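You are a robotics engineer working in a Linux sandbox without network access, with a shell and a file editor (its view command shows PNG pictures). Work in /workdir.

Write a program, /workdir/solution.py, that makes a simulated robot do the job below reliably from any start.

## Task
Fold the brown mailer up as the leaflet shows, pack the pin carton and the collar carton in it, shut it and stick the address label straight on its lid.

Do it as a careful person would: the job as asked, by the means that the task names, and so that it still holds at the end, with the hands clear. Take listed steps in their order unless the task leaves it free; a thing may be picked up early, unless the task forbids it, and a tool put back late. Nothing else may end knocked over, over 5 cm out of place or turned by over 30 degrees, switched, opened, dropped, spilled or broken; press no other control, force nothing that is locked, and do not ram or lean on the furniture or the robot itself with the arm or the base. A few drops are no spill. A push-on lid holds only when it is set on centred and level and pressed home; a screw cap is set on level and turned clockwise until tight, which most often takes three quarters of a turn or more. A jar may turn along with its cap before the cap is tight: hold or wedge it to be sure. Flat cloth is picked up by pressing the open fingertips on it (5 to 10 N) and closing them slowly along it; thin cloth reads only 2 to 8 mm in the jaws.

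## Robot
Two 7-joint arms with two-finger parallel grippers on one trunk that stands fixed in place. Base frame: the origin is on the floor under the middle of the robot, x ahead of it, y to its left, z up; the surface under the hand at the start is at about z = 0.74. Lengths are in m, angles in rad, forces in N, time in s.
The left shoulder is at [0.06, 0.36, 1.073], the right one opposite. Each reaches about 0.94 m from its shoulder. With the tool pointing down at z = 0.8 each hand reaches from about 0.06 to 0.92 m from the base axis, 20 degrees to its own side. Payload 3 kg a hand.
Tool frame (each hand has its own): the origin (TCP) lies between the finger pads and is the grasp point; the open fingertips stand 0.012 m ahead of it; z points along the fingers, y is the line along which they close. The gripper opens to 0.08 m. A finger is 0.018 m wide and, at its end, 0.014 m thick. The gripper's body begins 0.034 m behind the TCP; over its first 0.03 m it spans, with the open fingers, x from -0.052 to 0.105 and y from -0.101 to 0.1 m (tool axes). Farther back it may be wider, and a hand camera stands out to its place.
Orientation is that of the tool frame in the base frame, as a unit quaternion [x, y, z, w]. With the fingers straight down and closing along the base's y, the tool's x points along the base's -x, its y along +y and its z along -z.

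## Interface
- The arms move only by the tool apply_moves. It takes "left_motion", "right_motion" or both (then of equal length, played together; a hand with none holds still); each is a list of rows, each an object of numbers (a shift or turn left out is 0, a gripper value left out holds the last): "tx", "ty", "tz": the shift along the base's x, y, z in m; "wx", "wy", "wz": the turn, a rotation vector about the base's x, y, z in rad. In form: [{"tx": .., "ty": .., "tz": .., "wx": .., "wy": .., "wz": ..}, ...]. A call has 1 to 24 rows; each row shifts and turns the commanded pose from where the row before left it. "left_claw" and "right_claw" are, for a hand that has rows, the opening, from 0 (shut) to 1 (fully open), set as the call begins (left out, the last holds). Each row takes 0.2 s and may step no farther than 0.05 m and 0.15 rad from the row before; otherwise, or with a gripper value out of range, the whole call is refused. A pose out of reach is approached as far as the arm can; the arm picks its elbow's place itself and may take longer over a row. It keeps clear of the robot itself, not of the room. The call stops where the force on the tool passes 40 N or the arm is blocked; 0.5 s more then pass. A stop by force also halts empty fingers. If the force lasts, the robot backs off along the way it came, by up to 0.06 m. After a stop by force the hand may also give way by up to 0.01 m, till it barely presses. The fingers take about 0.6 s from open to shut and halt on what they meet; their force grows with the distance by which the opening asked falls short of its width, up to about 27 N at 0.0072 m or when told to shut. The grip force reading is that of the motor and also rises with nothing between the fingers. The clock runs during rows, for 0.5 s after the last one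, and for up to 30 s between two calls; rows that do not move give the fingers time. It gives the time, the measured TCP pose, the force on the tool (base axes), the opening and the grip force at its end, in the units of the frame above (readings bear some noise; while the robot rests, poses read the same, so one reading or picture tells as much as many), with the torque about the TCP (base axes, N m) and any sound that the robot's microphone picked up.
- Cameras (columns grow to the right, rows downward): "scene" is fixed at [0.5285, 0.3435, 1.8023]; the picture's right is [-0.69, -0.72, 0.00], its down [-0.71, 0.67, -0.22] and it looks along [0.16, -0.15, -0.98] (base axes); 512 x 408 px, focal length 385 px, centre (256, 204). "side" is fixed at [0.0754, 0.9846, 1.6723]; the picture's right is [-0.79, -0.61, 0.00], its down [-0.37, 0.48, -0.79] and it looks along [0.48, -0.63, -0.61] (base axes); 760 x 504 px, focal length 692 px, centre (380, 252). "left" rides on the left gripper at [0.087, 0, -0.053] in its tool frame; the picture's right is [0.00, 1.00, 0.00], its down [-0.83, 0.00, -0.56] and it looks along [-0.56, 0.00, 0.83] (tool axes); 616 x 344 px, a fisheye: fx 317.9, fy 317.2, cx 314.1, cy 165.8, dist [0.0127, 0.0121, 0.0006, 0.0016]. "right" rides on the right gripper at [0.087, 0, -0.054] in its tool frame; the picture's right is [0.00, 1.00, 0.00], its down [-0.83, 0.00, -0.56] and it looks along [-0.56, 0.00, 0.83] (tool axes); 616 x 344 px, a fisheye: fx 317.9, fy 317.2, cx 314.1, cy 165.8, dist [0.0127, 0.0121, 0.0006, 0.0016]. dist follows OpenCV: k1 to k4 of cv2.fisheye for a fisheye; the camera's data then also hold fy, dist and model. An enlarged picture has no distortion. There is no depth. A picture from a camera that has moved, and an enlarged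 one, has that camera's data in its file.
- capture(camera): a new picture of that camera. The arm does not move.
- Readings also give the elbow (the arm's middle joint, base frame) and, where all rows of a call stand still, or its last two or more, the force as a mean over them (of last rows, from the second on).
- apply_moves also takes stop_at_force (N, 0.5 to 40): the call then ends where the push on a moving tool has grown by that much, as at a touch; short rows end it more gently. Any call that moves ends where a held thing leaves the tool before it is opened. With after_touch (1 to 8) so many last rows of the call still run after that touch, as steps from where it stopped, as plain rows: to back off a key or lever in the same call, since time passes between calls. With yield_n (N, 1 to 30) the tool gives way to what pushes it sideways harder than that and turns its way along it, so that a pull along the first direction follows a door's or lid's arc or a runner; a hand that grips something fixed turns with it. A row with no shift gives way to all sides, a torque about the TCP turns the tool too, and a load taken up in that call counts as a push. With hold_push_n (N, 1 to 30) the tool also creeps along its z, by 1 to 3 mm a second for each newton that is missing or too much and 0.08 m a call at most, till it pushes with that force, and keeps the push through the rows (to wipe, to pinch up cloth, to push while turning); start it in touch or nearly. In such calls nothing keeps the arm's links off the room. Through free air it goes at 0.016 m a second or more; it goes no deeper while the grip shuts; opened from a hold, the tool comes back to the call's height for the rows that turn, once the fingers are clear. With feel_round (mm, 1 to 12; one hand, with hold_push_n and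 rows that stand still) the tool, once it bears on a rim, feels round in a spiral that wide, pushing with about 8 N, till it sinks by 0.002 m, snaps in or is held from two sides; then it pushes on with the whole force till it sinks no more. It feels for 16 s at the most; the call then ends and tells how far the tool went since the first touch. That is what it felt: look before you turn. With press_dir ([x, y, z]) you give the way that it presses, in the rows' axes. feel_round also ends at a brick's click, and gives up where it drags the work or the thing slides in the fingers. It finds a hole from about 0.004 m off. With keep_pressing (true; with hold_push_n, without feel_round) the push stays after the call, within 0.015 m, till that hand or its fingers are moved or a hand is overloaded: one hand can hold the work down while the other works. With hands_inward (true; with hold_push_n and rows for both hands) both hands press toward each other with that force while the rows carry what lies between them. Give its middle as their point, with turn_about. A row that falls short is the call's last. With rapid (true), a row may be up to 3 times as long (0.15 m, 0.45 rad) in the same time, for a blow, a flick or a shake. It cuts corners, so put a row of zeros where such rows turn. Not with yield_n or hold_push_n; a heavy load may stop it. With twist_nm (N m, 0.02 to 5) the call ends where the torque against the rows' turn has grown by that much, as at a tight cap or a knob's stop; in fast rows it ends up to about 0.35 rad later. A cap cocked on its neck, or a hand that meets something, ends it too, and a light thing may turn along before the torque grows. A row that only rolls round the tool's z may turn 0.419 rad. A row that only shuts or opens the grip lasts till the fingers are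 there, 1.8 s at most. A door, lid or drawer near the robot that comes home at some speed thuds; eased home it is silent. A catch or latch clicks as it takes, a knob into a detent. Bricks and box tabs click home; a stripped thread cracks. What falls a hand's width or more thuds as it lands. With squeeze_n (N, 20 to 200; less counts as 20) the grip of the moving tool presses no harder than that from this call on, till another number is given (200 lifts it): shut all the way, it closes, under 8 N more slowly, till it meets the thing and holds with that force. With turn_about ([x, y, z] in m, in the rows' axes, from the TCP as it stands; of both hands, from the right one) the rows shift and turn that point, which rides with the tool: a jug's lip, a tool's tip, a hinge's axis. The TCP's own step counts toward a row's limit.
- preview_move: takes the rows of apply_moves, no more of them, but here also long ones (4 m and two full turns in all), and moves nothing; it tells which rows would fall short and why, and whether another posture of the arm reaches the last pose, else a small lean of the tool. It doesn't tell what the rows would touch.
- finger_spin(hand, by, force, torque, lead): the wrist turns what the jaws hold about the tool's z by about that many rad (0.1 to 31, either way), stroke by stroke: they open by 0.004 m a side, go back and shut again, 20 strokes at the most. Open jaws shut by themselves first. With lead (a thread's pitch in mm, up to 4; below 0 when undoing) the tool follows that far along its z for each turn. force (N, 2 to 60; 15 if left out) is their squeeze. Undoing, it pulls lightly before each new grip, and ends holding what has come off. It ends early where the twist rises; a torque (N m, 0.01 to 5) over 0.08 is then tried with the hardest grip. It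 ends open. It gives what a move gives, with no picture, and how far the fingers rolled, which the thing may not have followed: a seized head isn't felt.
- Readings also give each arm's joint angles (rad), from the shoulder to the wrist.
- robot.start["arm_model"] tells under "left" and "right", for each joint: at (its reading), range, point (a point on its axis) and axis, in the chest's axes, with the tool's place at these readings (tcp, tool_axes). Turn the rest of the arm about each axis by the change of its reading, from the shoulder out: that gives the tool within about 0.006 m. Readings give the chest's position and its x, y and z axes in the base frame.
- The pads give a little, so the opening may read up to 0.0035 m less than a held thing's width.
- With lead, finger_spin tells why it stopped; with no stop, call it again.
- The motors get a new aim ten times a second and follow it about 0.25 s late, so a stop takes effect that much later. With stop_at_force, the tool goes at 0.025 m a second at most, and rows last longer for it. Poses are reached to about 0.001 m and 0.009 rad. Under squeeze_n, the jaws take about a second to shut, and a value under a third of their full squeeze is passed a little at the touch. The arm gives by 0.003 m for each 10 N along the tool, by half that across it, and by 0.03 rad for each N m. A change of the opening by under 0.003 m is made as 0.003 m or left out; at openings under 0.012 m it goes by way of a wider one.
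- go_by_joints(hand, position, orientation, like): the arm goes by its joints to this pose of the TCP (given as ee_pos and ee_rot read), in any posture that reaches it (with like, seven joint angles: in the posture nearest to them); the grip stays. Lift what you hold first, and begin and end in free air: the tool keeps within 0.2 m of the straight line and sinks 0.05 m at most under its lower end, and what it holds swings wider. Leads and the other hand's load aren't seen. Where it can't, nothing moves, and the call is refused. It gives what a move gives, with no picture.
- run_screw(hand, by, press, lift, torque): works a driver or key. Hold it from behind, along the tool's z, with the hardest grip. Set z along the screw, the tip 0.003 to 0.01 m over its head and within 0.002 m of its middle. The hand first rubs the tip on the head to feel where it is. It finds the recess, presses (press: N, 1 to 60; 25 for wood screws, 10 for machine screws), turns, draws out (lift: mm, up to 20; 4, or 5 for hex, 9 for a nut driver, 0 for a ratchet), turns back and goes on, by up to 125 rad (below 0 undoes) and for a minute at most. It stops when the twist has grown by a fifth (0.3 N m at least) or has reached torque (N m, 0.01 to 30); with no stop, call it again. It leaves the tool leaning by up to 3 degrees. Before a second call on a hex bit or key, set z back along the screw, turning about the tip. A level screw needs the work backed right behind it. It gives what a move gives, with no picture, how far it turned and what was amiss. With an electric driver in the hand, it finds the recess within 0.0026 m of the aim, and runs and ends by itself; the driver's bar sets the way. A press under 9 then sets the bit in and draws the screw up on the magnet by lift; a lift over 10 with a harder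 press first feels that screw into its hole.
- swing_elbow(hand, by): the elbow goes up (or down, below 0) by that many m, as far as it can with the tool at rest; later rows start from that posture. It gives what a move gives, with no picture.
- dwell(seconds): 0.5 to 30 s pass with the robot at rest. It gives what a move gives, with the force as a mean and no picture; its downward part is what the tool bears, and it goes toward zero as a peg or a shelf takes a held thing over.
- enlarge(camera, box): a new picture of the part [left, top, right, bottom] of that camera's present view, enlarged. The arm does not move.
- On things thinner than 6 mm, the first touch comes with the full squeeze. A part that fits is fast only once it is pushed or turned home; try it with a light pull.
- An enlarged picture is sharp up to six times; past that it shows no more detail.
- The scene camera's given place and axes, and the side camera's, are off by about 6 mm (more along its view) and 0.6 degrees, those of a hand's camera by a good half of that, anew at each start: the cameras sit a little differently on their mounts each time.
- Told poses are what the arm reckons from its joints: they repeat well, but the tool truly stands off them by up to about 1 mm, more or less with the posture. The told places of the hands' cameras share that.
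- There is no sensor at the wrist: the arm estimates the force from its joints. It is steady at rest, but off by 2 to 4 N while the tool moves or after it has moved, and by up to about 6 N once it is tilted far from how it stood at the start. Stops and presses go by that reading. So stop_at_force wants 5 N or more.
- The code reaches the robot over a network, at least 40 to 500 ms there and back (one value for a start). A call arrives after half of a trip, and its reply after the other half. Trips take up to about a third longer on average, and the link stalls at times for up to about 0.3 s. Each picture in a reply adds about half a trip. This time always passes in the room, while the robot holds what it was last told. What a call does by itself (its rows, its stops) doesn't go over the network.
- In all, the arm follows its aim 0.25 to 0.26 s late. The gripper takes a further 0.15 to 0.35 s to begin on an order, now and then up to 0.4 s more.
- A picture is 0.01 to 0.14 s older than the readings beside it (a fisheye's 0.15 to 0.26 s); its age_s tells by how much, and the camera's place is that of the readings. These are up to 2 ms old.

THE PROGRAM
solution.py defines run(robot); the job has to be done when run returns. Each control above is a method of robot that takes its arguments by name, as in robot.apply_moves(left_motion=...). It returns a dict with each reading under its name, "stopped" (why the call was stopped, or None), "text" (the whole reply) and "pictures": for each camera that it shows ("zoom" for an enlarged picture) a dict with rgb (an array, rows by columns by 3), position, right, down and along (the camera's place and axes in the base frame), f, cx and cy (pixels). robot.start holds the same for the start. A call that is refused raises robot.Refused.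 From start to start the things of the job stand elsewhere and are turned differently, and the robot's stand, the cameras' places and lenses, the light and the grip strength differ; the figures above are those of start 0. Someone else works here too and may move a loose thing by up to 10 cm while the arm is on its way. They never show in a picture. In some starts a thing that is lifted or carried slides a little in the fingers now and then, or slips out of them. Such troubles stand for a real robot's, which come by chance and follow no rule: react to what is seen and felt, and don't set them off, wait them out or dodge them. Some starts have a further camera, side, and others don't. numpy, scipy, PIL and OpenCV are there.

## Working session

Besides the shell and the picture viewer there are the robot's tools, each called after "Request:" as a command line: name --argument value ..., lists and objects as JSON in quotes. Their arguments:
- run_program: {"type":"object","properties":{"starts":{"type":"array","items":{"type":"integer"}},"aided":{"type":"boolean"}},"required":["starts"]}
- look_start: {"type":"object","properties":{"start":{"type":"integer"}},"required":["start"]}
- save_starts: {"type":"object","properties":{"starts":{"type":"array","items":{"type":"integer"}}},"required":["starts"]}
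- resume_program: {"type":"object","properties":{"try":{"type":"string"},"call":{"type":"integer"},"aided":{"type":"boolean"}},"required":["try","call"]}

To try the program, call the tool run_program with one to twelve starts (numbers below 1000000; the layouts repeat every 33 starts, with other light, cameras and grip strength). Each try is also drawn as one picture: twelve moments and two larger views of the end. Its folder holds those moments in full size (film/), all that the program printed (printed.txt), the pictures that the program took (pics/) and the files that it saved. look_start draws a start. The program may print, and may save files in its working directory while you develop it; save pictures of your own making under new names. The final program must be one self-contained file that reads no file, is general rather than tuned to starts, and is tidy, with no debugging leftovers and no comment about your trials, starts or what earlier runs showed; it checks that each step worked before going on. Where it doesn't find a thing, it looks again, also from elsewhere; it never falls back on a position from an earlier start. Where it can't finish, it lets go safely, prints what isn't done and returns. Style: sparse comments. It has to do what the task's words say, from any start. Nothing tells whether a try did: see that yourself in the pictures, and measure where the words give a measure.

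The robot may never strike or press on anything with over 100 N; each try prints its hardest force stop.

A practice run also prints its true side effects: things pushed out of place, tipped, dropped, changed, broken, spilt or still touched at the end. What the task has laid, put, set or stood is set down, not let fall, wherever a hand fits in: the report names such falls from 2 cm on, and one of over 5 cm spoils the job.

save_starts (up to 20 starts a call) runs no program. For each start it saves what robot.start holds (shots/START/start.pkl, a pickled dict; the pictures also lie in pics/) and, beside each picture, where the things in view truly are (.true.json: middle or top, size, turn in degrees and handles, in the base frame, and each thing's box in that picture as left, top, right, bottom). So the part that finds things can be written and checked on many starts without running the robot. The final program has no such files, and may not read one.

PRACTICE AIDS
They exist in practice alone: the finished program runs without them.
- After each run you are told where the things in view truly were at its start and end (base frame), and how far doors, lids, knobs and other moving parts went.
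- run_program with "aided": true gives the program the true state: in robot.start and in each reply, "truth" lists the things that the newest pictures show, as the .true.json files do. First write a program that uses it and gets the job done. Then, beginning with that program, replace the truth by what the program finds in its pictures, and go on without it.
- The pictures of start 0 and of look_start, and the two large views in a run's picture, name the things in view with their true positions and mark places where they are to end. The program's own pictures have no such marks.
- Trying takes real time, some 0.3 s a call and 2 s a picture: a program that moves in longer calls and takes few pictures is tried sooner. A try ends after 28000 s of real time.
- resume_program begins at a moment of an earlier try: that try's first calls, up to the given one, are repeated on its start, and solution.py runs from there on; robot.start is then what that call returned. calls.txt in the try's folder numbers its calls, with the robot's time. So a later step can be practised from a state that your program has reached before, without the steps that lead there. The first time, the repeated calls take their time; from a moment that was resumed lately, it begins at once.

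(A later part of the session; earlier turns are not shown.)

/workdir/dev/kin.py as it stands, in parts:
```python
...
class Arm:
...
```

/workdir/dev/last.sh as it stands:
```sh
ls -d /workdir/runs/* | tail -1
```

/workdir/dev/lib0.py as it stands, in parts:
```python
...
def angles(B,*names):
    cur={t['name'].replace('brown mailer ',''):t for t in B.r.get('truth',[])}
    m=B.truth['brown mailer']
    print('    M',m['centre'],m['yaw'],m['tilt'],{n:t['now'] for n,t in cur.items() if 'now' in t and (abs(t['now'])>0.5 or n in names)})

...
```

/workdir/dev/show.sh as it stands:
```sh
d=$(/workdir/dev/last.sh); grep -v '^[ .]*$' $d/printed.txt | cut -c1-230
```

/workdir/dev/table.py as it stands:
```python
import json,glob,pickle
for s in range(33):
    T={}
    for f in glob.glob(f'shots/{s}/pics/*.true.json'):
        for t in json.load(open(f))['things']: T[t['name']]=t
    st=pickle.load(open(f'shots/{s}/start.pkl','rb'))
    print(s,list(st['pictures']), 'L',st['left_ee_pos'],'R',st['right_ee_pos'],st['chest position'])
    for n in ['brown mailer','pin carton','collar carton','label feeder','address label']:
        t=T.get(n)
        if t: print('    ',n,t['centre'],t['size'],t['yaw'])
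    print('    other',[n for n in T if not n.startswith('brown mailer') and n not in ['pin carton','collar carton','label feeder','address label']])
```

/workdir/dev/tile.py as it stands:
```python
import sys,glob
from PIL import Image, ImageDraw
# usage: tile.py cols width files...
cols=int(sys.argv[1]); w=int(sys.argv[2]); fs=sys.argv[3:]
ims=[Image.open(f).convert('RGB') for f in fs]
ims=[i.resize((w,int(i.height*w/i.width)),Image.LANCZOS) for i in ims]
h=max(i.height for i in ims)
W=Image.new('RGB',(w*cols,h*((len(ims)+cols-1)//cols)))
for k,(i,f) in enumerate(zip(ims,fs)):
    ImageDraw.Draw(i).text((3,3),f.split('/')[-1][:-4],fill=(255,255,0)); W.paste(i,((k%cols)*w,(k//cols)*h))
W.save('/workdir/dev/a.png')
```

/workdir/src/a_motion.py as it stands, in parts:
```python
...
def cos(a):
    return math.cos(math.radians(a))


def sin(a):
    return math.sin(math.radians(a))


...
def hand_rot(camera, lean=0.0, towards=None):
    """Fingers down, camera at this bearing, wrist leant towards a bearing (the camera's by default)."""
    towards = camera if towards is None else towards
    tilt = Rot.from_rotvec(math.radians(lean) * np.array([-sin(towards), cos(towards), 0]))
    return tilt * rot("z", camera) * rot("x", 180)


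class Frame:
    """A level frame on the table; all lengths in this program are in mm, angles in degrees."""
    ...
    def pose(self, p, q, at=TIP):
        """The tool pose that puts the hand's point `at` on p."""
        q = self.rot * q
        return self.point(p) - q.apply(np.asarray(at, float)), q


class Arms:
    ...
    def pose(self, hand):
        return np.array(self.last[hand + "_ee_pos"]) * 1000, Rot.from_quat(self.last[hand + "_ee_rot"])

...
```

```bash
cd /workdir; ls runs/021_start8 runs/021_start8/film pics | head -60; tail -5 runs/021_start8/calls.txt | cut -c1-200; bash dev/show.sh | tail -30; python3 dev/table.py | cut -c1-220
```

```text
pics:

runs/021_start8:
calls.txt
film
film.png
pics
printed.txt
solution.py
z0.png
z1.png

runs/021_start8/film:
00_0s.png
01_12s.png
02_27s.png
03_38s.png
04_51s.png
05_63s.png
06_80s.png
07_92s.png
08_105s.png
09_120s.png
10_137s.png
11_149s.png
53 138.6 s enlarge
54 143.3 s apply_moves
55 146.0 s apply_moves
56 148.1 s apply_moves
57 148.6 s enlarge
[4] hold t=38 L e[0 0 -1] F[-7 0 24] w60 R e[-1 0 2] F[0 -2 -1] w48 M 0,0,1 0 t0 
[8] push z0=0.8 t=46 L e[0 0 -1] F[-7 1 24] w60 R e[1 -5 -0] F[-1 -12 3] w49 M 0,0,1 0 t0 
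[9] up t=51 L e[1 1 -1] F[-5 2 26] w60 R e[1 -6 1] F[0 -14 6] w48 M 1,0,1 0 t0 fw=39
[10] off t=54 L e[1 1 -1] F[-5 1 27] w60 R e[0 -0 -1] F[1 -2 1] w48 M 1,1,1 0 t0 fw=15
[11] under t=57 L e[1 1 -1] F[-5 2 26] w60 R e[0 -1 -1] F[-0 -5 -0] w48 M 1,1,2 0 t0 fw=37
[12] 140 t=61 L e[1 1 -1] F[-5 4 27] w60 R e[1 -1 1] F[0 -8 4] w48 M 1,1,1 0 t0 fw=138 lfe=-5 rfe=-5
[14] 164 t=68 L e[1 2 -1] F[-4 4 25] w60 R e[1 -3 5] F[-4 -13 15] w48 M 1,1,1 0 t0 fw=150 lfe=-41 rfe=-41
[15] back t=73 L e[1 2 -1] F[-5 3 26] w60 R e[0 1 -1] F[-1 1 2] w48 M 1,1,1 0 t0 fw=88 lfe=-19 rfe=-19
[17] free t=77 L e[0 0 0] F[-0 -0 -1] w60 R e[0 -0 -1] F[-0 -1 -0] w48 M 1,1,1 0 t0 fw=88 lfe=-19 rfe=-19
[21] hold t=87 L e[-1 -1 1] F[-0 1 -2] w40 R e[-0 0 -1] F[-6 -11 31] w71 M 0,0,2 0 t0 fw=88 lfe=-19 rfe=-19?
[25] push z0=0.7 t=94 L e[0 5 1] F[2 12 -3] w40 R e[0 1 -1] F[-5 -10 30] w71 M 0,0,2 0 t0 fw=88 lfe=-19 rfe=-19?
[26] up t=99 L e[0 5 2] F[3 11 3] w39 R e[0 1 -1] F[-5 -10 30] w71 M 0,-2,2 0 t0 fw=88 lfe=-19 rfe=-19? tf=38
[27] off t=102 L e[-1 0 -0] F[-1 0 -1] w40 R e[0 1 -1] F[-5 -10 30] w71 M 0,-2,2 0 t0 fw=88 lfe=-19 rfe=-19? tf=16
[28] under t=105 L e[-0 1 1] F[-0 6 -0] w40 R e[0 1 -1] F[-5 -9 30] w71 M 0,-2,2 0 t0 fw=88 lfe=-19 lid=3 rfe=-19? tf=31
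[30] swing t=113 L e[-1 -0 0] F[-1 0 0] w40 R e[0 1 -1] F[-5 -9 30] w71 M 1,-1,2 0 t0 bw=59 lid=11 tf=22
[31] let go t=116 L e[-1 -0 -0] F[-1 1 1] w40 R e[0 1 -0] F[-5 -9 30] w71 M 1,-1,2 0 t0 bw=28 tf=17
[32] 240,47 t=118 L e[-1 0 -0] F[-1 -0 1] w40 R e[0 1 -0] F[-4 -8 29] w71 M 1,-1,2 0 t0 bw=28 tf=17
[33] 185,28 t=120 L e[-2 1 1] F[-2 2 3] w40 R e[0 1 -0] F[-4 -8 30] w71 M 1,-1,2 0 t0 bw=33 tf=17
[34] 150,28 t=122 L e[-1 0 1] F[-1 3 4] w40 R e[0 1 -0] F[-5 -9 30] w71 M 1,-1,2 0 t0 bw=41 lid=3 tf=17
[35] 120,30 t=123 L e[-1 0 2] F[-3 3 2] w40 R e[0 1 -0] F[-5 -7 29] w71 M 1,-1,2 0 t0 bw=50 lid=4 tf=17
[36] 95,38 t=125 L e[-2 -1 1] F[-3 0 4] w40 R e[0 1 -0] F[-5 -7 29] w71 M 1,-1,2 0 t0 bw=59 lid=5 tf=17
[37] 70,50 t=126 L e[-1 0 -0] F[-2 2 -1] w40 R e[0 1 -0] F[-4 -7 29] w71 M 1,-1,3 0 t0 bw=70 lid=5 tf=17
[38] 140 t=130 L e[-1 2 2] F[-2 5 4] w40 R e[0 1 -0] F[-4 -8 30] w71 M 1,-1,1 0 t0 bw=136 fw=88 lfe=-19 rfe=-19? tf=17?
[40] 164 t=137 L e[-1 3 6] F[-8 8 18] w40 R e[0 1 -0] F[-4 -7 29] w71 M 1,-1,1 0 t0 bw=148 fw=86 lbe=-28 lfe=-19 rbe=-28 rfe=-19? tf=17?
[43] back t=143 L e[-2 -0 -0] F[-1 0 -2] w40 R e[0 1 -0] F[-4 -7 29] w71 M 1,-1,2 0 t0 bw=87 fw=86 lbe=-13 lfe=-19 rbe=-13 rfe=-19? tf=17?
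[45] free t=148 L e[-1 -0 0] F[-1 0 0] w40 R e[0 0 0] F[-3 -1 1] w70 M 1,-1,2 0 t0 bw=87 fw=86 lbe=-13 lfe=-19 rbe=-13? rfe=-19? tf=17
0 ['scene', 'right', 'left', 'side'] L [0.5226, 0.3879, 0.9889] R [0.481, -0.0653, 0.9993] [-0.0001, 0.0002, 1.0731]
     brown mailer [0.655, 0.072, 0.741] [0.176, 0.103, 0.003] -52.0
     pin carton [0.814, 0.398, 0.75] [0.086, 0.048, 0.02] -130.0
     collar carton [0.764, 0.516, 0.749] [0.07, 0.044, 0.019] 116.0
     label feeder [0.676, -0.198, 0.777] [0.12, 0.118, 0.075] -97.0
     address label [0.631, -0.193, 0.815] [0.056, 0.076, 0.0] -97.0
    other []
1 ['scene', 'right', 'left', 'side'] L [0.5319, 0.2756, 1.0677] R [0.5764, -0.1883, 1.0374] [0.0001, 0.0001, 1.0731]
     brown mailer [0.5, -0.035, 0.741] [0.176, 0.103, 0.003] 119.0
     pin carton [0.412, 0.279, 0.75] [0.086, 0.048, 0.02] -164.0
     collar carton [0.696, 0.303, 0.749] [0.07, 0.044, 0.019] -18.0
     label feeder [0.481, -0.369, 0.777] [0.12, 0.118, 0.075] -86.0
     address label [0.436, -0.372, 0.815] [0.056, 0.076, 0.0] -86.0
    other []
2 ['scene', 'right', 'left', 'side'] L [0.4703, 0.4894, 1.0352] R [0.4855, 0.0051, 1.0453] [0.0001, 0.0001, 1.0728]
     brown mailer [0.637, 0.24, 0.741] [0.176, 0.103, 0.003] -171.0
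     pin carton [0.539, 0.488, 0.75] [0.086, 0.048, 0.02] 40.0
     collar carton [0.634, 0.409, 0.749] [0.07, 0.044, 0.019] 93.0
     address label [0.787, -0.199, 0.815] [0.056, 0.076, 0.0] -61.0
    other []
3 ['scene', 'right', 'left', 'side'] L [0.488, 0.3322, 1.0476] R [0.4836, -0.0411, 1.0258] [-0.0001, -0.0, 1.0729]
     brown mailer [0.609, 0.137, 0.741] [0.176, 0.103, 0.003] -115.0
     pin carton [0.682, 0.469, 0.75] [0.086, 0.048, 0.02] -78.0
     collar carton [0.784, 0.421, 0.749] [0.07, 0.044, 0.019] 118.0
     address label [0.71, -0.268, 0.815] [0.056, 0.076, 0.0] -66.0
    other []
4 ['scene', 'right', 'left', 'side'] L [0.4691, 0.2383, 1.0196] R [0.4779, -0.1973, 1.0708] [-0.0001, -0.0002, 1.0732]
     brown mailer [0.617, -0.047, 0.742] [0.176, 0.103, 0.003] 149.0
     pin carton [0.542, 0.286, 0.75] [0.086, 0.048, 0.02] 29.0
     collar carton [0.516, 0.395, 0.749] [0.07, 0.044, 0.019] 51.0
     address label [0.648, -0.369, 0.815] [0.056, 0.076, 0.0] -87.0
    other []
5 ['scene', 'right', 'left', 'side'] L [0.4524, 0.302, 1.0314] R [0.5714, -0.1084, 1.0846] [-0.0, -0.0002, 1.0732]
     brown mailer [0.599, 0.022, 0.741] [0.176, 0.103, 0.003] -107.0
     pin carton [0.521, 0.267, 0.75] [0.086, 0.048, 0.02] 110.0
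     collar carton [0.749, 0.346, 0.749] [0.07, 0.044, 0.019] 139.0
     label feeder [0.659, -0.224, 0.777] [0.12, 0.118, 0.075] -124.0
     address label [0.621, -0.199, 0.815] [0.056, 0.076, 0.0] -124.0
    other []
6 ['scene', 'right', 'left', 'side'] L [0.4508, 0.281, 1.0678] R [0.4077, -0.047, 1.0537] [-0.0001, 0.0001, 1.073]
     brown mailer [0.513, 0.049, 0.741] [0.176, 0.103, 0.003] -108.0
     pin carton [0.611, 0.304, 0.75] [0.086, 0.048, 0.02] -82.0
     collar carton [0.604, 0.448, 0.749] [0.07, 0.044, 0.019] 35.0
     address label [0.675, -0.221, 0.815] [0.056, 0.076, 0.0] -88.0
    other []
7 ['scene', 'right', 'left', 'side'] L [0.5217, 0.3, 1.0016] R [0.6647, -0.1975, 1.0474] [-0.0001, 0.0001, 1.0731]
     brown mailer [0.582, 0.001, 0.741] [0.176, 0.103, 0.003] -99.0
     pin carton [0.525, 0.266, 0.75] [0.086, 0.048, 0.02] 53.0
     collar carton [0.665, 0.375, 0.749] [0.07, 0.044, 0.019] 124.0
     label feeder [0.715, -0.382, 0.777] [0.12, 0.118, 0.075] -100.0
     address label [0.671, -0.374, 0.815] [0.056, 0.076, 0.0] -100.0
    other []
8 ['scene', 'right', 'left', 'side'] L [0.5141, 0.3841, 1.0448] R [0.5252, -0.0353, 1.0622] [-0.0001, 0.0001, 1.0729]
     brown mailer [0.588, 0.051, 0.741] [0.176, 0.103, 0.003] -1.0
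     pin carton [0.532, 0.484, 0.75] [0.086, 0.048, 0.02] -138.0
     collar carton [0.434, 0.456, 0.749] [0.07, 0.044, 0.019] 104.0
     label feeder [0.621, -0.245, 0.777] [0.12, 0.118, 0.075] -90.0
     address label [0.576, -0.245, 0.815] [0.056, 0.076, 0.0] -90.0
    other []
9 ['scene', 'right', 'left', 'side'] L [0.4906, 0.3873, 0.9787] R [0.658, -0.14, 1.0427] [-0.0002, 0.0002, 1.0729]
     brown mailer [0.63, 0.128, 0.741] [0.176, 0.103, 0.003] 94.0
     pin carton [0.581, 0.402, 0.75] [0.086, 0.048, 0.02] -166.0
     collar carton [0.743, 0.406, 0.749] [0.07, 0.044, 0.019] 87.0
     label feeder [0.612, -0.236, 0.777] [0.12, 0.118, 0.075] -79.0
     address label [0.568, -0.244, 0.815] [0.056, 0.076, 0.0] -79.0
    other []
10 ['scene', 'right', 'left', 'side'] L [0.5211, 0.374, 1.0288] R [0.5145, -0.0339, 1.0247] [-0.0001, -0.0, 1.073]
     brown mailer [0.641, 0.169, 0.741] [0.176, 0.103, 0.003] 151.0
     pin carton [0.637, 0.461, 0.75] [0.086, 0.048, 0.02] 51.0
     collar carton [0.741, 0.361, 0.749] [0.07, 0.044, 0.019] 44.0
     address label [0.606, -0.232, 0.815] [0.056, 0.076, 0.0] -91.0
    other []
11 ['scene', 'right', 'left', 'side'] L [0.459, 0.3394, 1.0089] R [0.4074, -0.0518, 1.0814] [-0.0, -0.0, 1.073]
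     brown mailer [0.62, 0.12, 0.741] [0.176, 0.103, 0.003] -124.0
     pin carton [0.6, 0.49, 0.75] [0.086, 0.048, 0.02] 36.0
     collar carton [0.768, 0.419, 0.749] [0.07, 0.044, 0.019] 150.0
     address label [0.78, -0.236, 0.815] [0.056, 0.076, 0.0] -63.0
    other []
12 ['scene', 'right', 'left', 'side'] L [0.5608, 0.3232, 1.0568] R [0.5959, -0.1717, 1.0784] [0.0001, 0.0001, 1.0729]
     brown mailer [0.508, 0.077, 0.741] [0.176, 0.103, 0.003] -73.0
     pin carton [0.564, 0.371, 0.75] [0.086, 0.048, 0.02] -6.0
     collar carton [0.746, 0.293, 0.749] [0.07, 0.044, 0.019] -119.0
     label feeder [0.653, -0.278, 0.777] [0.12, 0.118, 0.075] -98.0
     address label [0.609, -0.272, 0.815] [0.056, 0.076, 0.0] -98.0
    other []
13 ['scene', 'right', 'left', 'side'] L [0.6196, 0.2959, 1.037] R [0.5531, -0.305, 0.9916] [-0.0, 0.0, 1.0729]
     brown mailer [0.531, -0.104, 0.741] [0.176, 0.103, 0.003] -22.0
     pin carton [0.482, 0.311, 0.75] [0.086, 0.048, 0.02] -90.0
     collar carton [0.575, 0.305, 0.749] [0.07, 0.044, 0.019] 40.0
     label feeder [0.515, -0.334, 0.777] [0.12, 0.118, 0.075] -50.0
     address label [0.481, -0.363, 0.815] [0.056, 0.076, 0.0] -50.0
    other []
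14 ['scene', 'right', 'left', 'side'] L [0.3811, 0.415, 0.9892] R [0.4845, 0.0251, 1.0306] [-0.0001, -0.0002, 1.0732]
     brown mailer [0.603, 0.239, 0.741] [0.176, 0.103, 0.003] -73.0
     pin carton [0.76, 0.581, 0.75] [0.086, 0.048, 0.02] 121.0
     collar carton [0.644, 0.453, 0.749] [0.07, 0.044, 0.019] -80.0
     label feeder [0.678, -0.194, 0.777] [0.12, 0.118, 0.075] -95.0
     address label [0.634, -0.19, 0.815] [0.056, 0.076, 0.0] -95.0
    other []
15 ['scene', 'right', 'left', 'side'] L [0.467, 0.3582, 1.0831] R [0.5833, -0.1154, 1.0747] [0.0002, -0.0001, 1.0729]
     brown mailer [0.483, 0.077, 0.741] [0.176, 0.103, 0.003] -62.0
     pin carton [0.494, 0.377, 0.75] [0.086, 0.048, 0.02] 22.0
     collar carton [0.623, 0.404, 0.749] [0.07, 0.044, 0.019] 180.0
     label feeder [0.677, -0.228, 0.777] [0.12, 0.118, 0.075] -76.0
     address label [0.633, -0.239, 0.815] [0.056, 0.076, 0.0] -76.0
    other []
16 ['scene', 'right', 'left', 'side'] L [0.4767, 0.347, 1.0301] R [0.5652, -0.107, 0.9932] [0.0001, -0.0001, 1.073]
     brown mailer [0.489, 0.067, 0.741] [0.176, 0.103, 0.003] -105.0
     pin carton [0.475, 0.474, 0.75] [0.086, 0.048, 0.02] -140.0
     collar carton [0.687, 0.289, 0.749] [0.07, 0.044, 0.019] -47.0
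     label feeder [0.527, -0.203, 0.777] [0.12, 0.118, 0.075] -73.0
     address label [0.484, -0.216, 0.815] [0.056, 0.076, 0.0] -73.0
    other []
17 ['scene', 'right', 'left', 'side'] L [0.5563, 0.3438, 1.0069] R [0.6222, -0.2134, 1.0111] [-0.0001, 0.0002, 1.073]
     brown mailer [0.762, 0.017, 0.741] [0.176, 0.103, 0.003] 79.0
     pin carton [0.678, 0.36, 0.75] [0.086, 0.048, 0.02] 104.0
     collar carton [0.625, 0.223, 0.749] [0.07, 0.044, 0.019] 50.0
     label feeder [0.806, -0.329, 0.777] [0.12, 0.118, 0.075] -83.0
     address label [0.761, -0.335, 0.815] [0.056, 0.076, 0.0] -83.0
    other []
18 ['scene', 'right', 'left', 'side'] L [0.4907, 0.2172, 1.0578] R [0.5584, -0.1799, 1.0511] [-0.0, -0.0001, 1.0731]
     brown mailer [0.581, -0.004, 0.741] [0.176, 0.103, 0.003] -91.0
     pin carton [0.771, 0.396, 0.75] [0.086, 0.048, 0.02] -111.0
     collar carton [0.664, 0.344, 0.749] [0.07, 0.044, 0.019] -103.0
     label feeder [0.705, -0.317, 0.777] [0.12, 0.118, 0.075] -76.0
     address label [0.662, -0.328, 0.815] [0.056, 0.076, 0.0] -76.0
    other []
19 ['scene', 'right', 'left', 'side'] L [0.5144, 0.3747, 1.0671] R [0.4812, -0.0614, 0.9926] [0.0, 0.0, 1.0729]
     brown mailer [0.569, 0.086, 0.741] [0.176, 0.103, 0.003] 167.0
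     pin carton [0.495, 0.419, 0.75] [0.086, 0.048, 0.02] -113.0
     collar carton [0.642, 0.264, 0.749] [0.07, 0.044, 0.019] 175.0
     address label [0.665, -0.298, 0.815] [0.056, 0.076, 0.0] -72.0
    other []
20 ['scene', 'right', 'left', 'side'] L [0.4753, 0.2857, 0.9907] R [0.5344, -0.1228, 0.9771] [-0.0001, -0.0001, 1.0731]
     brown mailer [0.579, 0.04, 0.741] [0.176, 0.103, 0.003] -162.0
     pin carton [0.508, 0.348, 0.75] [0.086, 0.048, 0.02] -19.0
     collar carton [0.666, 0.304, 0.749] [0.07, 0.044, 0.019] 103.0
     label feeder [0.634, -0.327, 0.777] [0.12, 0.118, 0.075] -55.0
     address label [0.598, -0.353, 0.815] [0.056, 0.076, 0.0] -55.0
    other []
21 ['scene', 'right', 'left', 'side'] L [0.6129, 0.3359, 1.0486] R [0.5958, -0.1221, 0.9989] [-0.0001, 0.0001, 1.0731]
     brown mailer [0.561, 0.055, 0.741] [0.176, 0.103, 0.003] -104.0
     pin carton [0.636, 0.404, 0.75] [0.086, 0.048, 0.02] -104.0
     collar carton [0.757, 0.262, 0.749] [0.07, 0.044, 0.019] 137.0
     label feeder [0.688, -0.314, 0.777] [0.12, 0.118, 0.075] -81.0
     address label [0.643, -0.321, 0.815] [0.056, 0.076, 0.0] -81.0
    other []
22 ['scene', 'right', 'left', 'side'] L [0.4905, 0.393, 0.9961] R [0.4092, -0.0352, 1.0643] [-0.0001, 0.0001, 1.073]
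     brown mailer [0.638, 0.187, 0.741] [0.176, 0.103, 0.003] -35.0
     pin carton [0.531, 0.405, 0.75] [0.086, 0.048, 0.02] -151.0
     collar carton [0.796, 0.471, 0.749] [0.07, 0.044, 0.019] -180.0
     label feeder [0.652, -0.144, 0.777] [0.12, 0.118, 0.075] -75.0
     address label [0.608, -0.156, 0.815] [0.056, 0.076, 0.0] -75.0
    other []
23 ['scene', 'right', 'left', 'side'] L [0.5001, 0.261, 1.0346] R [0.5951, -0.2095, 1.0499] [0.0001, -0.0, 1.073]
     brown mailer [0.517, -0.037, 0.741] [0.176, 0.103, 0.003] -132.0
     pin carton [0.448, 0.312, 0.75] [0.086, 0.048, 0.02] -155.0
     collar carton [0.462, 0.183, 0.749] [0.07, 0.044, 0.019] 148.0
     label feeder [0.678, -0.38, 0.777] [0.12, 0.118, 0.075] -115.0
     address label [0.637, -0.361, 0.815] [0.056, 0.076, 0.0] -115.0
    other []
24 ['scene', 'right', 'left', 'side'] L [0.5175, 0.3, 1.0389] R [0.5706, -0.1069, 1.0298] [0.0001, -0.0, 1.0731]
     brown mailer [0.647, 0.074, 0.741] [0.176, 0.103, 0.003] 109.0
     pin carton [0.621, 0.402, 0.75] [0.086, 0.048, 0.02] 172.0
     collar carton [0.479, 0.26, 0.749] [0.07, 0.044, 0.019] -150.0
     label feeder [0.64, -0.231, 0.777] [0.12, 0.118, 0.075] -61.0
     address label [0.601, -0.253, 0.815] [0.056, 0.076, 0.0] -61.0
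    other []
25 ['scene', 'right', 'left', 'side'] L [0.5956, 0.2984, 1.083] R [0.5109, -0.1739, 1.0755] [-0.0001, 0.0, 1.0731]
     brown mailer [0.534, -0.007, 0.741] [0.176, 0.103, 0.003] -75.0
     pin carton [0.581, 0.3, 0.75] [0.086, 0.048, 0.02] 58.0
     collar carton [0.48, 0.336, 0.749] [0.07, 0.044, 0.019] -125.0
     address label [0.731, -0.239, 0.815] [0.056, 0.076, 0.0] -102.0
    other []
26 ['scene', 'right', 'left', 'side'] L [0.5366, 0.2085, 1.0673] R [0.5281, -0.2352, 1.0288] [-0.0, 0.0, 1.073]
     brown mailer [0.586, -0.028, 0.741] [0.176, 0.103, 0.003] 42.0
     pin carton [0.771, 0.272, 0.75] [0.086, 0.048, 0.02] 159.0
     collar carton [0.596, 0.242, 0.749] [0.07, 0.044, 0.019] 73.0
     address label [0.763, -0.416, 0.815] [0.056, 0.076, 0.0] -82.0
    other []
27 ['scene', 'right', 'left', 'side'] L [0.6623, 0.1971, 1.0209] R [0.4993, -0.3543, 1.0063] [0.0, 0.0, 1.073]
     brown mailer [0.539, -0.177, 0.741] [0.176, 0.103, 0.003] -34.0
     pin carton [0.46, 0.176, 0.75] [0.086, 0.048, 0.02] 136.0
     collar carton [0.665, 0.209, 0.749] [0.07, 0.044, 0.019] 32.0
     label feeder [0.682, -0.396, 0.777] [0.12, 0.118, 0.075] -101.0
     address label [0.637, -0.387, 0.815] [0.056, 0.076, 0.0] -101.0
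    other ['leaflet']
28 ['scene', 'right', 'left', 'side'] L [0.4653, 0.2383, 1.0661] R [0.587, -0.1902, 1.0188] [0.0, 0.0, 1.073]
     brown mailer [0.579, -0.011, 0.741] [0.176, 0.103, 0.003] -34.0
     pin carton [0.591, 0.329, 0.75] [0.086, 0.048, 0.02] 95.0
     collar carton [0.555, 0.467, 0.749] [0.07, 0.044, 0.019] 70.0
     label feeder [0.559, -0.253, 0.777] [0.12, 0.118, 0.075] -102.0
     address label [0.515, -0.244, 0.815] [0.056, 0.076, 0.0] -102.0
    other []
29 ['scene', 'right', 'left', 'side'] L [0.4, 0.3574, 0.9802] R [0.4801, -0.0713, 0.9776] [-0.0001, 0.0, 1.073]
     brown mailer [0.549, 0.14, 0.741] [0.176, 0.103, 0.003] 141.0
     pin carton [0.556, 0.499, 0.75] [0.086, 0.048, 0.02] -60.0
     collar carton [0.578, 0.396, 0.749] [0.07, 0.044, 0.019] -171.0
     address label [0.704, -0.22, 0.815] [0.056, 0.076, 0.0] -104.0
    other []
30 ['scene', 'right', 'left', 'side'] L [0.5146, 0.368, 1.0694] R [0.5843, -0.0317, 0.9908] [-0.0001, -0.0001, 1.073]
     brown mailer [0.639, 0.178, 0.741] [0.176, 0.103, 0.003] 124.0
     pin carton [0.568, 0.478, 0.75] [0.086, 0.048, 0.02] -89.0
     collar carton [0.938, 0.34, 0.749] [0.07, 0.044, 0.019] -26.0
     label feeder [0.688, -0.122, 0.777] [0.12, 0.118, 0.075] -74.0
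     address label [0.644, -0.135, 0.815] [0.056, 0.076, 0.0] -74.0
    other []
31 ['scene', 'right', 'left', 'side'] L [0.5012, 0.3136, 1.0626] R [0.5981, -0.1774, 1.0573] [-0.0002, -0.0, 1.0731]
     brown mailer [0.671, 0.037, 0.741] [0.176, 0.103, 0.003] 142.0
     pin carton [0.644, 0.329, 0.75] [0.086, 0.048, 0.02] 32.0
     collar carton [0.752, 0.261, 0.749] [0.07, 0.044, 0.019] -151.0
     label feeder [0.668, -0.352, 0.777] [0.12, 0.118, 0.075] -81.0
     address label [0.624, -0.359, 0.815] [0.056, 0.076, 0.0] -81.0
    other []
32 ['scene', 'right', 'left', 'side'] L [0.5764, 0.3402, 1.0544] R [0.596, -0.1232, 1.0526] [0.0002, 0.0001, 1.0731]
     brown mailer [0.525, 0.106, 0.741] [0.176, 0.103, 0.003] 147.0
     pin carton [0.667, 0.398, 0.75] [0.086, 0.048, 0.02] 56.0
     collar carton [0.465, 0.355, 0.749] [0.07, 0.044, 0.019] 161.0
     label feeder [0.734, -0.331, 0.777] [0.12, 0.118, 0.075] -60.0
     address label [0.695, -0.353, 0.815] [0.056, 0.076, 0.0] -60.0
    other []
```

View /workdir/runs/021_start8/z1.png

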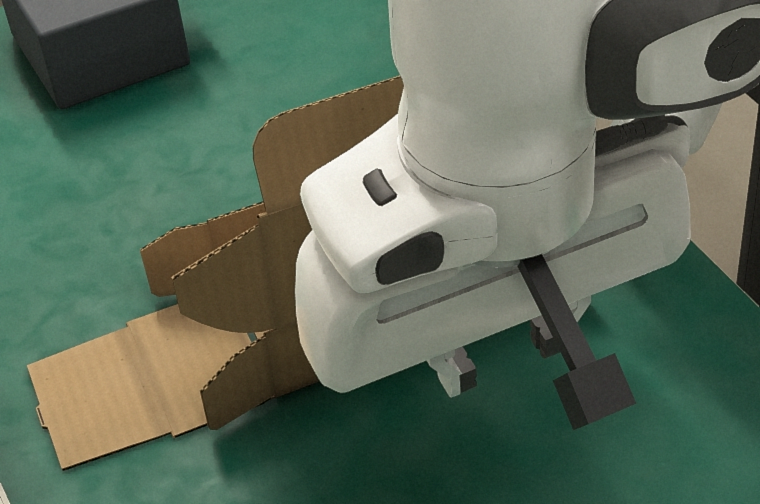

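View /workdir/start0/pics/000_scene.png

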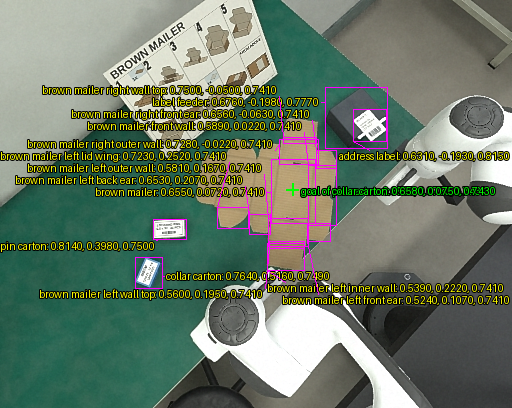

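```bash
cd /workdir; ls runs/003_start2 runs/004_start2 runs/003_start2/pics | head -40; cat dev/geom.py; cat dev/kin.py; python3 - <<'E'
import json
d=json.load(open('shots/8/pics/000_scene.true.json')) if True else None
print(json.dumps(d)[:3500])
E
```

```text
runs/003_start2:
calls.txt
film
film.png
pics
printed.txt
solution.py

runs/003_start2/pics:
000_left.json
000_left.png
000_right.json
000_right.png
000_scene.json
000_scene.png
000_side.json
000_side.png
001_zoom.json
001_zoom.png

runs/004_start2:
calls.txt
film
film.png
pics
printed.txt
solution.py
z_blank.png
z_blankA.png
z_blankB.png
z_feed.png
z_leaf.png
z_leafA.png
z_leafB.png
zooms.pkl
import json,glob,numpy as np
acc={}
for s in range(33):
    T={}
    for f in glob.glob(f'shots/{s}/pics/*.true.json'):
        for t in json.load(open(f))['things']: T[t['name']]=t
    m=T['brown mailer']; c=np.array(m['centre']); a=np.radians(m['yaw'])
    R=np.array([[np.cos(a),np.sin(a),0],[-np.sin(a),np.cos(a),0],[0,0,1]])
    for n,t in T.items():
        if n.startswith('brown mailer '):
            for k in ['centre','pivot','top']:
                if k in t: acc.setdefault((n,k),[]).append(R@(np.array(t[k])-[c[0],c[1],0.74]))
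            if 'handles' in t: acc.setdefault((n,'handle'),[]).append(R@(np.array(t['handles'][0])-[c[0],c[1],0.74]))
            if 'axis' in t: acc.setdefault((n,'axis'),[]).append(R@np.array(t['axis'])/1000)
            if 'now' in t: acc.setdefault((n,'now'),[]).append(np.array([t['now'],0,0])/1000)
for k in sorted(acc):
    v=np.array(acc[k])*1000
    print(k[0][13:],k[1],len(v),v.mean(0).round(2),v.std(0).round(1))
import numpy as np,pickle
from scipy.spatial.transform import Rotation as Rot
S0=pickle.load(open('/workdir/shots/18/start.pkl','rb'))
CH=np.array([0,0,1.073])
def _R(a,t):
    K=np.array([[0,-a[2],a[1]],[a[2],0,-a[0]],[-a[1],a[0],0]]); return np.eye(3)+np.sin(t)*K+(1-np.cos(t))*K@K
class Arm:
    def __init__(s,h,S=S0):
        m=S['arm_model'][h]; s.h=h
        s.q0=np.array(m['at']); s.lim=np.array(m['range']); s.P=np.array(m['point'])+CH; s.A=np.array(m['axis']); s.A/=np.linalg.norm(s.A,axis=1)[:,None]
        s.tcp=np.array(m['tcp'])+CH; s.T=np.array(m['tool_axes']).T
    def fk(s,q):
        R=np.eye(3); t=np.zeros(3); P=[];A=[]
        for i in range(7):
            p=R@s.P[i]+t; a=R@s.A[i]; P.append(p);A.append(a)
            Ri=_R(a,q[i]-s.q0[i]); R=Ri@R; t=Ri@(t-p)+p
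        return R@s.tcp+t,R@s.T,np.array(P),np.array(A)
    def ik(s,p,Q,q=None,n=80,null=0.0):
        q=(s.q0 if q is None else q).copy(); Rm=Q.as_matrix()
        for it in range(n):
            x,R,P,A=s.fk(q)
            e=np.r_[p-x,0.3*Rot.from_matrix(Rm@R.T).as_rotvec()]
            if np.linalg.norm(e)<2e-4: break
            J=np.vstack([np.cross(A,x-P).T,0.3*A.T])
            free=np.ones(7,bool)
            for _ in range(3):
                Jf=J*free; dq=Jf.T@np.linalg.solve(Jf@Jf.T+1e-4*np.eye(6),e)
                bad=((q<=s.lim[:,0]+1e-9)&(dq<0))|((q>=s.lim[:,1]-1e-9)&(dq>0))
                if not bad.any(): break
                free&=~bad
            dq*=min(1,0.3/max(1e-9,np.abs(dq).max()))
            q=np.clip(q+dq,s.lim[:,0],s.lim[:,1])
        return q,np.linalg.norm(e)
    def track(s,poses,q=None):
        q=s.q0 if q is None else q; out=[]
        for p,Q in poses:
            x,R,_,_=s.fk(q); R=Rot.from_matrix(R); w=(Q*R.inv()).as_rotvec()
            n=int(max(np.linalg.norm(p-x)/0.05,np.linalg.norm(w)/0.15))+1
            for k in range(1,n+1): q,e=s.ik(x+(p-x)*k/n,Rot.from_rotvec(w*k/n)*R,q,n=20)
            out.append((q,e))
        return out
    def margin(s,q): return np.minimum(q-s.lim[:,0],s.lim[:,1]-q)
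{"time_s": 0.0, "things": [{"name": "brown mailer", "centre": [0.588, 0.051, 0.741], "size": [0.176, 0.103, 0.003], "yaw": -1.0, "tilt": 0, "foot_top_z": [0.74, 0.743], "box": [239, 185, 291, 254]}, {"name": "pin carton", "centre": [0.532, 0.484, 0.75], "size": [0.086, 0.048, 0.02], "yaw": -138.0, "tilt": 0, "foot_top_z": [0.74, 0.76]}, {"name": "brown mailer inside", "top": [0.588, 0.055, 0.743], "size": [0.132, 0.076], "yaw": -1.0}, {"name": "collar carton", "centre": [0.434, 0.456, 0.749], "size": [0.07, 0.044, 0.019], "yaw": 104.0, "tilt": 0, "foot_top_z": [0.74, 0.759], "box": [99, 293, 130, 321]}, {"name": "address label", "centre": [0.576, -0.245, 0.815], "size": [0.056, 0.076, 0.0], "yaw": -90.0, "tilt": 0, "foot_top_z": [0.815, 0.816]}, {"name": "brown mailer left front ear", "centre": [0.479, -0.029, 0.741], "handles": [[0.462, -0.025, 0.741]], "moves": "turns", "axis": [0.02, 1.0, 0.0], "pivot": [0.502, -0.031, 0.741], "now": -0.0, "shut_open": [90.0, 0.0], "box": [292, 243, 315, 263]}, {"name": "brown mailer tuck flap", "centre": [0.592, 0.293, 0.741], "handles": [[0.592, 0.313, 0.741]], "moves": "turns", "axis": [1.0, -0.02, 0.0], "pivot": [0.591, 0.265, 0.741], "now": -0.0, "shut_open": [90.0, 0.0], "box": [159, 206, 187, 262]}, {"name": "brown mailer front wall", "centre": [0.587, -0.031, 0.741], "moves": "turns", "axis": [-1.0, 0.02, 0.0], "pivot": [0.587, 0.0, 0.741], "now": 0.0, "shut_open": [90.0, 0.0], "box": [282, 201, 307, 246]}, {"name": "brown mailer left outer wall", "centre": [0.468, 0.053, 0.741], "moves": "turns", "axis": [0.02, 1.0, 0.0], "pivot": [0.5, 0.053, 0.741], "now": -0.0, "shut_open": [90.0, 0.0], "box": [251, 247, 296, 279]}, {"name": "brown mailer left wall top", "centre": [0.433, 0.054, 0.741], "moves": "turns", "axis": [0.02, 1.0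, 0.0], "pivot": [0.437, 0.054, 0.741], "now": -0.0, "shut_open": [90.0, 0.0], "box": [257, 271, 295, 281]}, {"name": "brown mailer left lid wing", "centre": [0.49, 0.217, 0.741], "handles": [[0.468, 0.227, 0.741]], "moves": "turns", "axis": [0.02, 1.0, 0.0], "pivot": [0.513, 0.215, 0.741], "now": 0.0, "shut_open": [90.0, 0.0], "box": [190, 255, 225, 280]}, {"name": "brown mailer lid", "centre": [0.59, 0.216, 0.741], "moves": "turns", "axis": [1.0, -0.02, 0.0], "pivot": [0.59, 0.166, 0.741], "now": -0.0, "shut_open": [90.0, 0.0], "box": [179, 198, 226, 262]}, {"name": "brown mailer left inner wall", "centre": [0.399, 0.054, 0.741], "handles": [[0.376, 0.054, 0.741]], "moves": "turns", "axis": [0.02, 1.0, 0.0], "pivot": [0.43, 0.054, 0.741], "now": -0.0, "shut_open": [90.0, 0.0], "box": [257, 274, 299, 305]}, {"name": "brown mailer right front ear", "centre": [0.694, -0.032, 0.741], "handles": [[0.711, -0.028, 0.741]], "moves": "turns", "axis": [-0.02, -1.0, 0.0], "pivot": [0.672, -0.034, 0.741], "now": -0.0, "shut_open": [90.0, 0.0], "box": [276, 165, 298, 178]}, {"name": "brown mailer left back ear", "centre": [0.482, 0.134, 0.741], "handles": [[0.465, 0.131, 0.741]], "moves": "turns", "axis": [0.02, 1.0, 0.0], "pivot": [0.504, 0.136, 0.741], "now": 0.0, "shut_open": [90.0, 0.0], "box": [227, 253, 253, 274]}, {"name": "label feeder", "centre": [0.621, -0.245, 0.777], "size": [0.12, 0.118, 0.075], "yaw": -90.0, "tilt": 0, "foot_top_z": [0.74, 0.815], "box": [379, 151, 405, 193]}]}
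```

```bash
cd /workdir; python3 dev/tile.py 2 760 runs/004_start2/z_leafA.png runs/004_start2/z_leafB.png runs/004_start2/z_blank.png runs/004_start2/z_feed.png
```

```text
(no output)
```

View /workdir/dev/a.png

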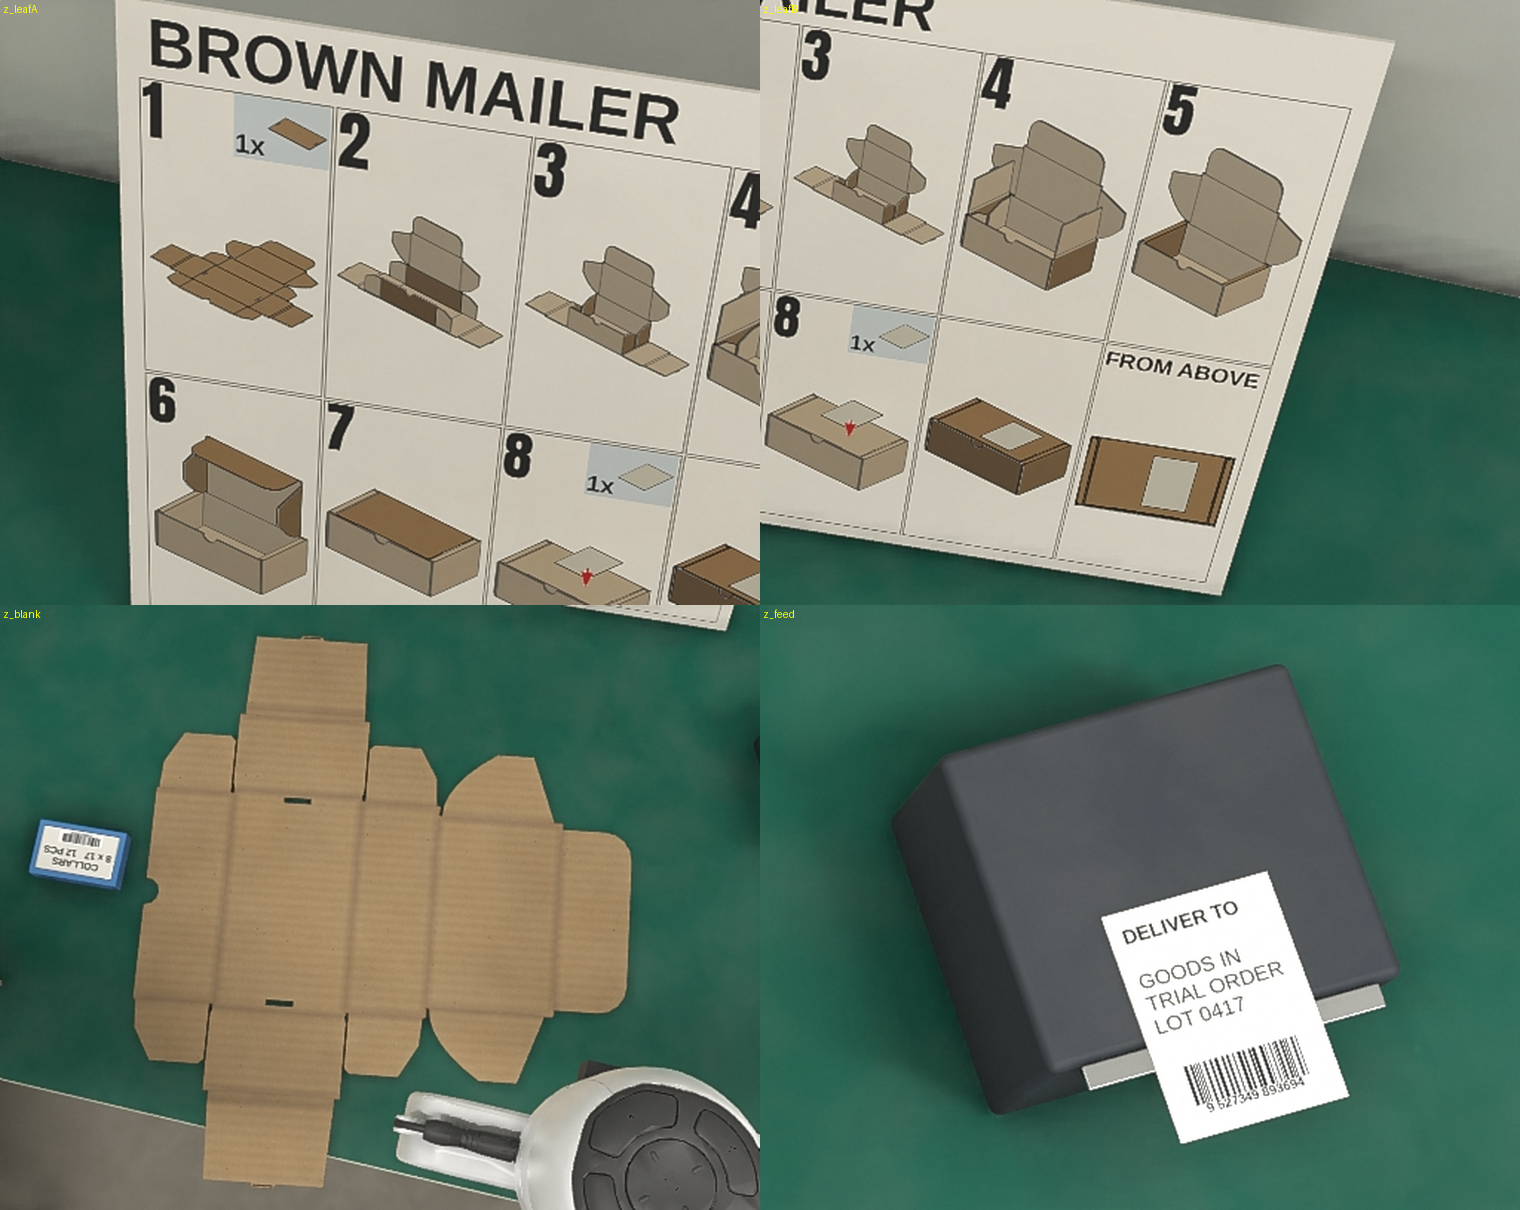

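```bash
cd /workdir; cat > src/b_model.py <<'E'


# The mailer's frame: x along the front wall, y towards the lid, the origin under the middle of the base.
HALF_X, HALF_Y = 88.2, 51.4
EAR_X, WING_X = 85, 77
LID_Y, TUCK_Y, END_Y = 114.5, 214.2, 270
TOP_X, INNER_X, END_X = 151.3, 158.1, 218
HEIGHT = 64.6


def mirrored(half):
    return half + [(-x, y) for x, y in reversed(half)]


def make_panels():
    """name: (parent, a point of the crease, the way out from it, outline), all on the flat blank."""
    panels = {
        "base": (None, None, None, mirrored([(HALF_X, -HALF_Y), (HALF_X, HALF_Y)])),
        "front": ("base", (0, -HALF_Y), (0, -1),
                  mirrored([(EAR_X, -HALF_Y), (EAR_X, -114), (10, -114), (7, -107), (0.1, -104)])),
        "back": ("base", (0, HALF_Y), (0, 1), mirrored([(EAR_X, HALF_Y), (EAR_X, LID_Y)])),
        "lid": ("back", (0, LID_Y), (0, 1), mirrored([(WING_X, LID_Y), (WING_X, TUCK_Y)])),
        "tuck": ("lid", (0, TUCK_Y), (0, 1),
                 mirrored([(72, TUCK_Y), (72, 250), (69.3, 260), (62, 267.3), (52, END_Y)])),
    }
    ear = [(EAR_X, 54), (132, 54), (132, 96), (108, 111), (EAR_X, 112)]
    wing = [(WING_X, 116), (95, 122), (109, 132), (121, 145), (131, 160), (131, 188), (WING_X, 206)]
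    for s in (-1, 1):
        def side(points):
            return [(s * x, y) for x, y in points]

        def strip(x0, y0, x1, y1):
            return side([(x0, -y0), (x1, -y1), (x1, y1), (x0, y0)])

        panels.update({
            ("front ear", s): ("front", (s * EAR_X, 0), (s, 0), side([(x, -y) for x, y in ear])),
            ("back ear", s): ("back", (s * EAR_X, 0), (s, 0), side(ear)),
            ("wing", s): ("lid", (s * WING_X, 0), (s, 0), side(wing)),
            ("outer", s): ("base", (s * HALF_X, 0), (s, 0), strip(HALF_X, 53, TOP_X, 53)),
            ("top", s): (("outer", s), (s * TOP_X, 0), (s, 0), strip(TOP_X, 53, INNER_X, 53)),
            ("inner", s): (("top", s), (s * INNER_X, 0), (s, 0), strip(INNER_X, 48.5, END_X, 46)),
        })
    return panels


PANELS = make_panels()


def folded(name, points, folds):
    """Where points of a flat panel (x, y, height over the card's middle) get to with these fold angles."""
    points = np.array(points, float) + [0, 0, 1.5]
    while name != "base":
        parent, crease, (ox, oy), _ = PANELS[name]
        if folds.get(name):
            pivot = np.array([*crease, 1.5])
            turn = Rot.from_rotvec(math.radians(folds[name]) * np.array([oy, -ox, 0]))
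            points = turn.apply(points - pivot) + pivot
        name = parent
    return points
E
cat > dev/clear.py <<'E'
import sys
exec(open('/workdir/src/a_motion.py').read()); exec(open('/workdir/src/b_model.py').read())
from scipy.spatial import ConvexHull
def _fill(poly, step=2.5):
    P=np.array(poly,np.float32); out=[]
    for a,b in zip(P,np.roll(P,-1,0)):
        n=int(np.linalg.norm(b-a)/step)+1; out+=[a+(b-a)*t/n for t in range(n)]
    for x in np.arange(P[:,0].min(),P[:,0].max(),step):
        for y in np.arange(P[:,1].min(),P[:,1].max(),step):
            if cv2.pointPolygonTest(P,(float(x),float(y)),False)>0: out.append((x,y))
    return np.c_[np.array(out),np.zeros(len(out))]
FILL={n:_fill(p[3]) for n,p in PANELS.items()}
def slab(*levels):
    return np.array([(x,y,12-b) for b,x0,x1,y0,y1 in levels for x in (x0,x1) for y in (y0,y1)],float)
def parts(w):
    h=w/2; c=[(45*cos(a),45*sin(a),12-b) for a in range(0,360,30) for b in (110,300)]
    return {'f+':slab((0,-9,9,h,h+14),(46,-10,10,h,h+26)),'f-':slab((0,-9,9,-h-14,-h),(46,-10,10,-h-26,-h)),
      'body':slab((46,-20,20,-88,88),(55,-32,32,-100,100),(110,-32,32,-100,100)),'block':slab((58,-52,-30,-18,18),(130,-52,-30,-18,18)),
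      'cam':slab((63,72,97,-15,15),(80,70,105,-15,15),(92,80,100,-15,15)),'rod':slab((70,30,87,-6,6),(85,30,87,-6,6)),'wrist':np.array(c)}
def nm(n): return n if isinstance(n,str) else n[0].replace(' ','_')+'+-'[n[1]<0]
def clearance(pose,w,folds,limit=5):
    p,q=pose; out=[]; L={n:q.inv().apply(folded(n,F,folds)-p) for n,F in FILL.items()}
    for k,V in parts(w).items():
        E=ConvexHull(V).equations
        z=(q.apply(V)+p)[:,2].min()
        if z<limit: out.append((z,k,'table'))
        for n,X in L.items():
            d=(X@E[:,:3].T+E[:,3]).max(1).min()-1.5
            if d<limit: out.append((d,k,nm(n)))
    return ' '.join(f'{k}/{n}:{d:.0f}' for d,k,n in sorted(out))
M0=Frame(0,0,0,0)
E
cat > /tmp/t.py <<'E'
exec(open('/workdir/dev/clear.py').read())
F={'front':87,'back':87,'tuck':17,('front ear',1):-19,('back ear',1):-13}
print('phase 1: side approach, rear finger')
for y,a in ((70,-13),(55,0),(35,22),(14,50)):
    F['back ear',1]=a
    for lean in (40,):
        q=hand_rot(0,lean); at=(-9,-40,12)
        print(y,a,lean,clearance(M0.pose([112,y,28],q,at),80,F))
print('phase 2')
for a,lean,z in ((28,40,34),(45,35,34),(70,30,34),(90,25,34),(120,25,34),(145,25,34),(160,25,34)):
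    F['back ear',1]=a; r=38
    p=[85+r*cos(a)+1.5*sin(a),53-r*sin(a)+1.5*cos(a),z]
    for w in (0,80):
        q=hand_rot(-90,lean); at=(9 if a<90 else -9,w/2+14,12)
        print(a,lean,w,clearance(M0.pose(p,q,at),w,F))
print(hand_rot(-90).apply([0,1,0]),hand_rot(0).apply([0,1,0]))
E
python3 /tmp/t.py; python3 - <<'E'
import sys; sys.path.insert(0,'/workdir/dev')
from kin import *
for h in ('left','right'):
    a=Arm(h); print(h,a.lim.round(2).tolist())
E
```

```text
phase 1: side approach, rear finger
70 -13 40 f-/back_ear+:4
55 0 40 f-/back_ear+:-0
35 22 40 f-/back_ear+:-5 f+/front_ear+:1
14 50 40 f+/front_ear+:-4 f-/back_ear+:-4
phase 2
28 40 0 cam/front_ear+:-13 f+/back_ear+:-9 rod/front_ear+:-4
28 40 80 f+/back_ear+:-9
45 35 0 f+/back_ear+:-8 cam/front_ear+:-6 rod/front_ear+:1
45 35 80 f+/back_ear+:-8
70 30 0 f+/back_ear+:-6 cam/front_ear+:2
70 30 80 f+/back_ear+:-6
90 25 0 f+/back_ear+:-4
90 25 80 f+/back_ear+:-4
120 25 0 f+/back_ear+:-0
120 25 80 f+/back_ear+:-0
145 25 0 f+/back_ear+:0 f-/back_ear+:5
145 25 80 f+/back_ear+:0 cam/front_ear+:3
160 25 0 f+/back_ear+:0 block/wing+:1 block/lid:2 rod/front:2 f-/back_ear+:3 cam/front:5 cam/front_ear+:5
160 25 80 cam/front_ear+:-3 f+/back_ear+:0 block/wing+:1 rod/front_ear+:2 cam/front:5
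[-1.00000000e+00 -2.22044605e-16  1.22464680e-16] [ 0.0000000e+00 -1.0000000e+00  1.2246468e-16]
left [[-2.86, 2.86], [-1.73, 1.73], [-2.86, 2.86], [0.1, 3.04], [-2.86, 2.86], [-0.58, 3.12], [-3.65, 2.08]]
right [[-2.86, 2.86], [-1.73, 1.73], [-2.86, 2.86], [0.1, 3.04], [-2.86, 2.86], [-0.58, 3.12], [-3.65, 2.08]]
```

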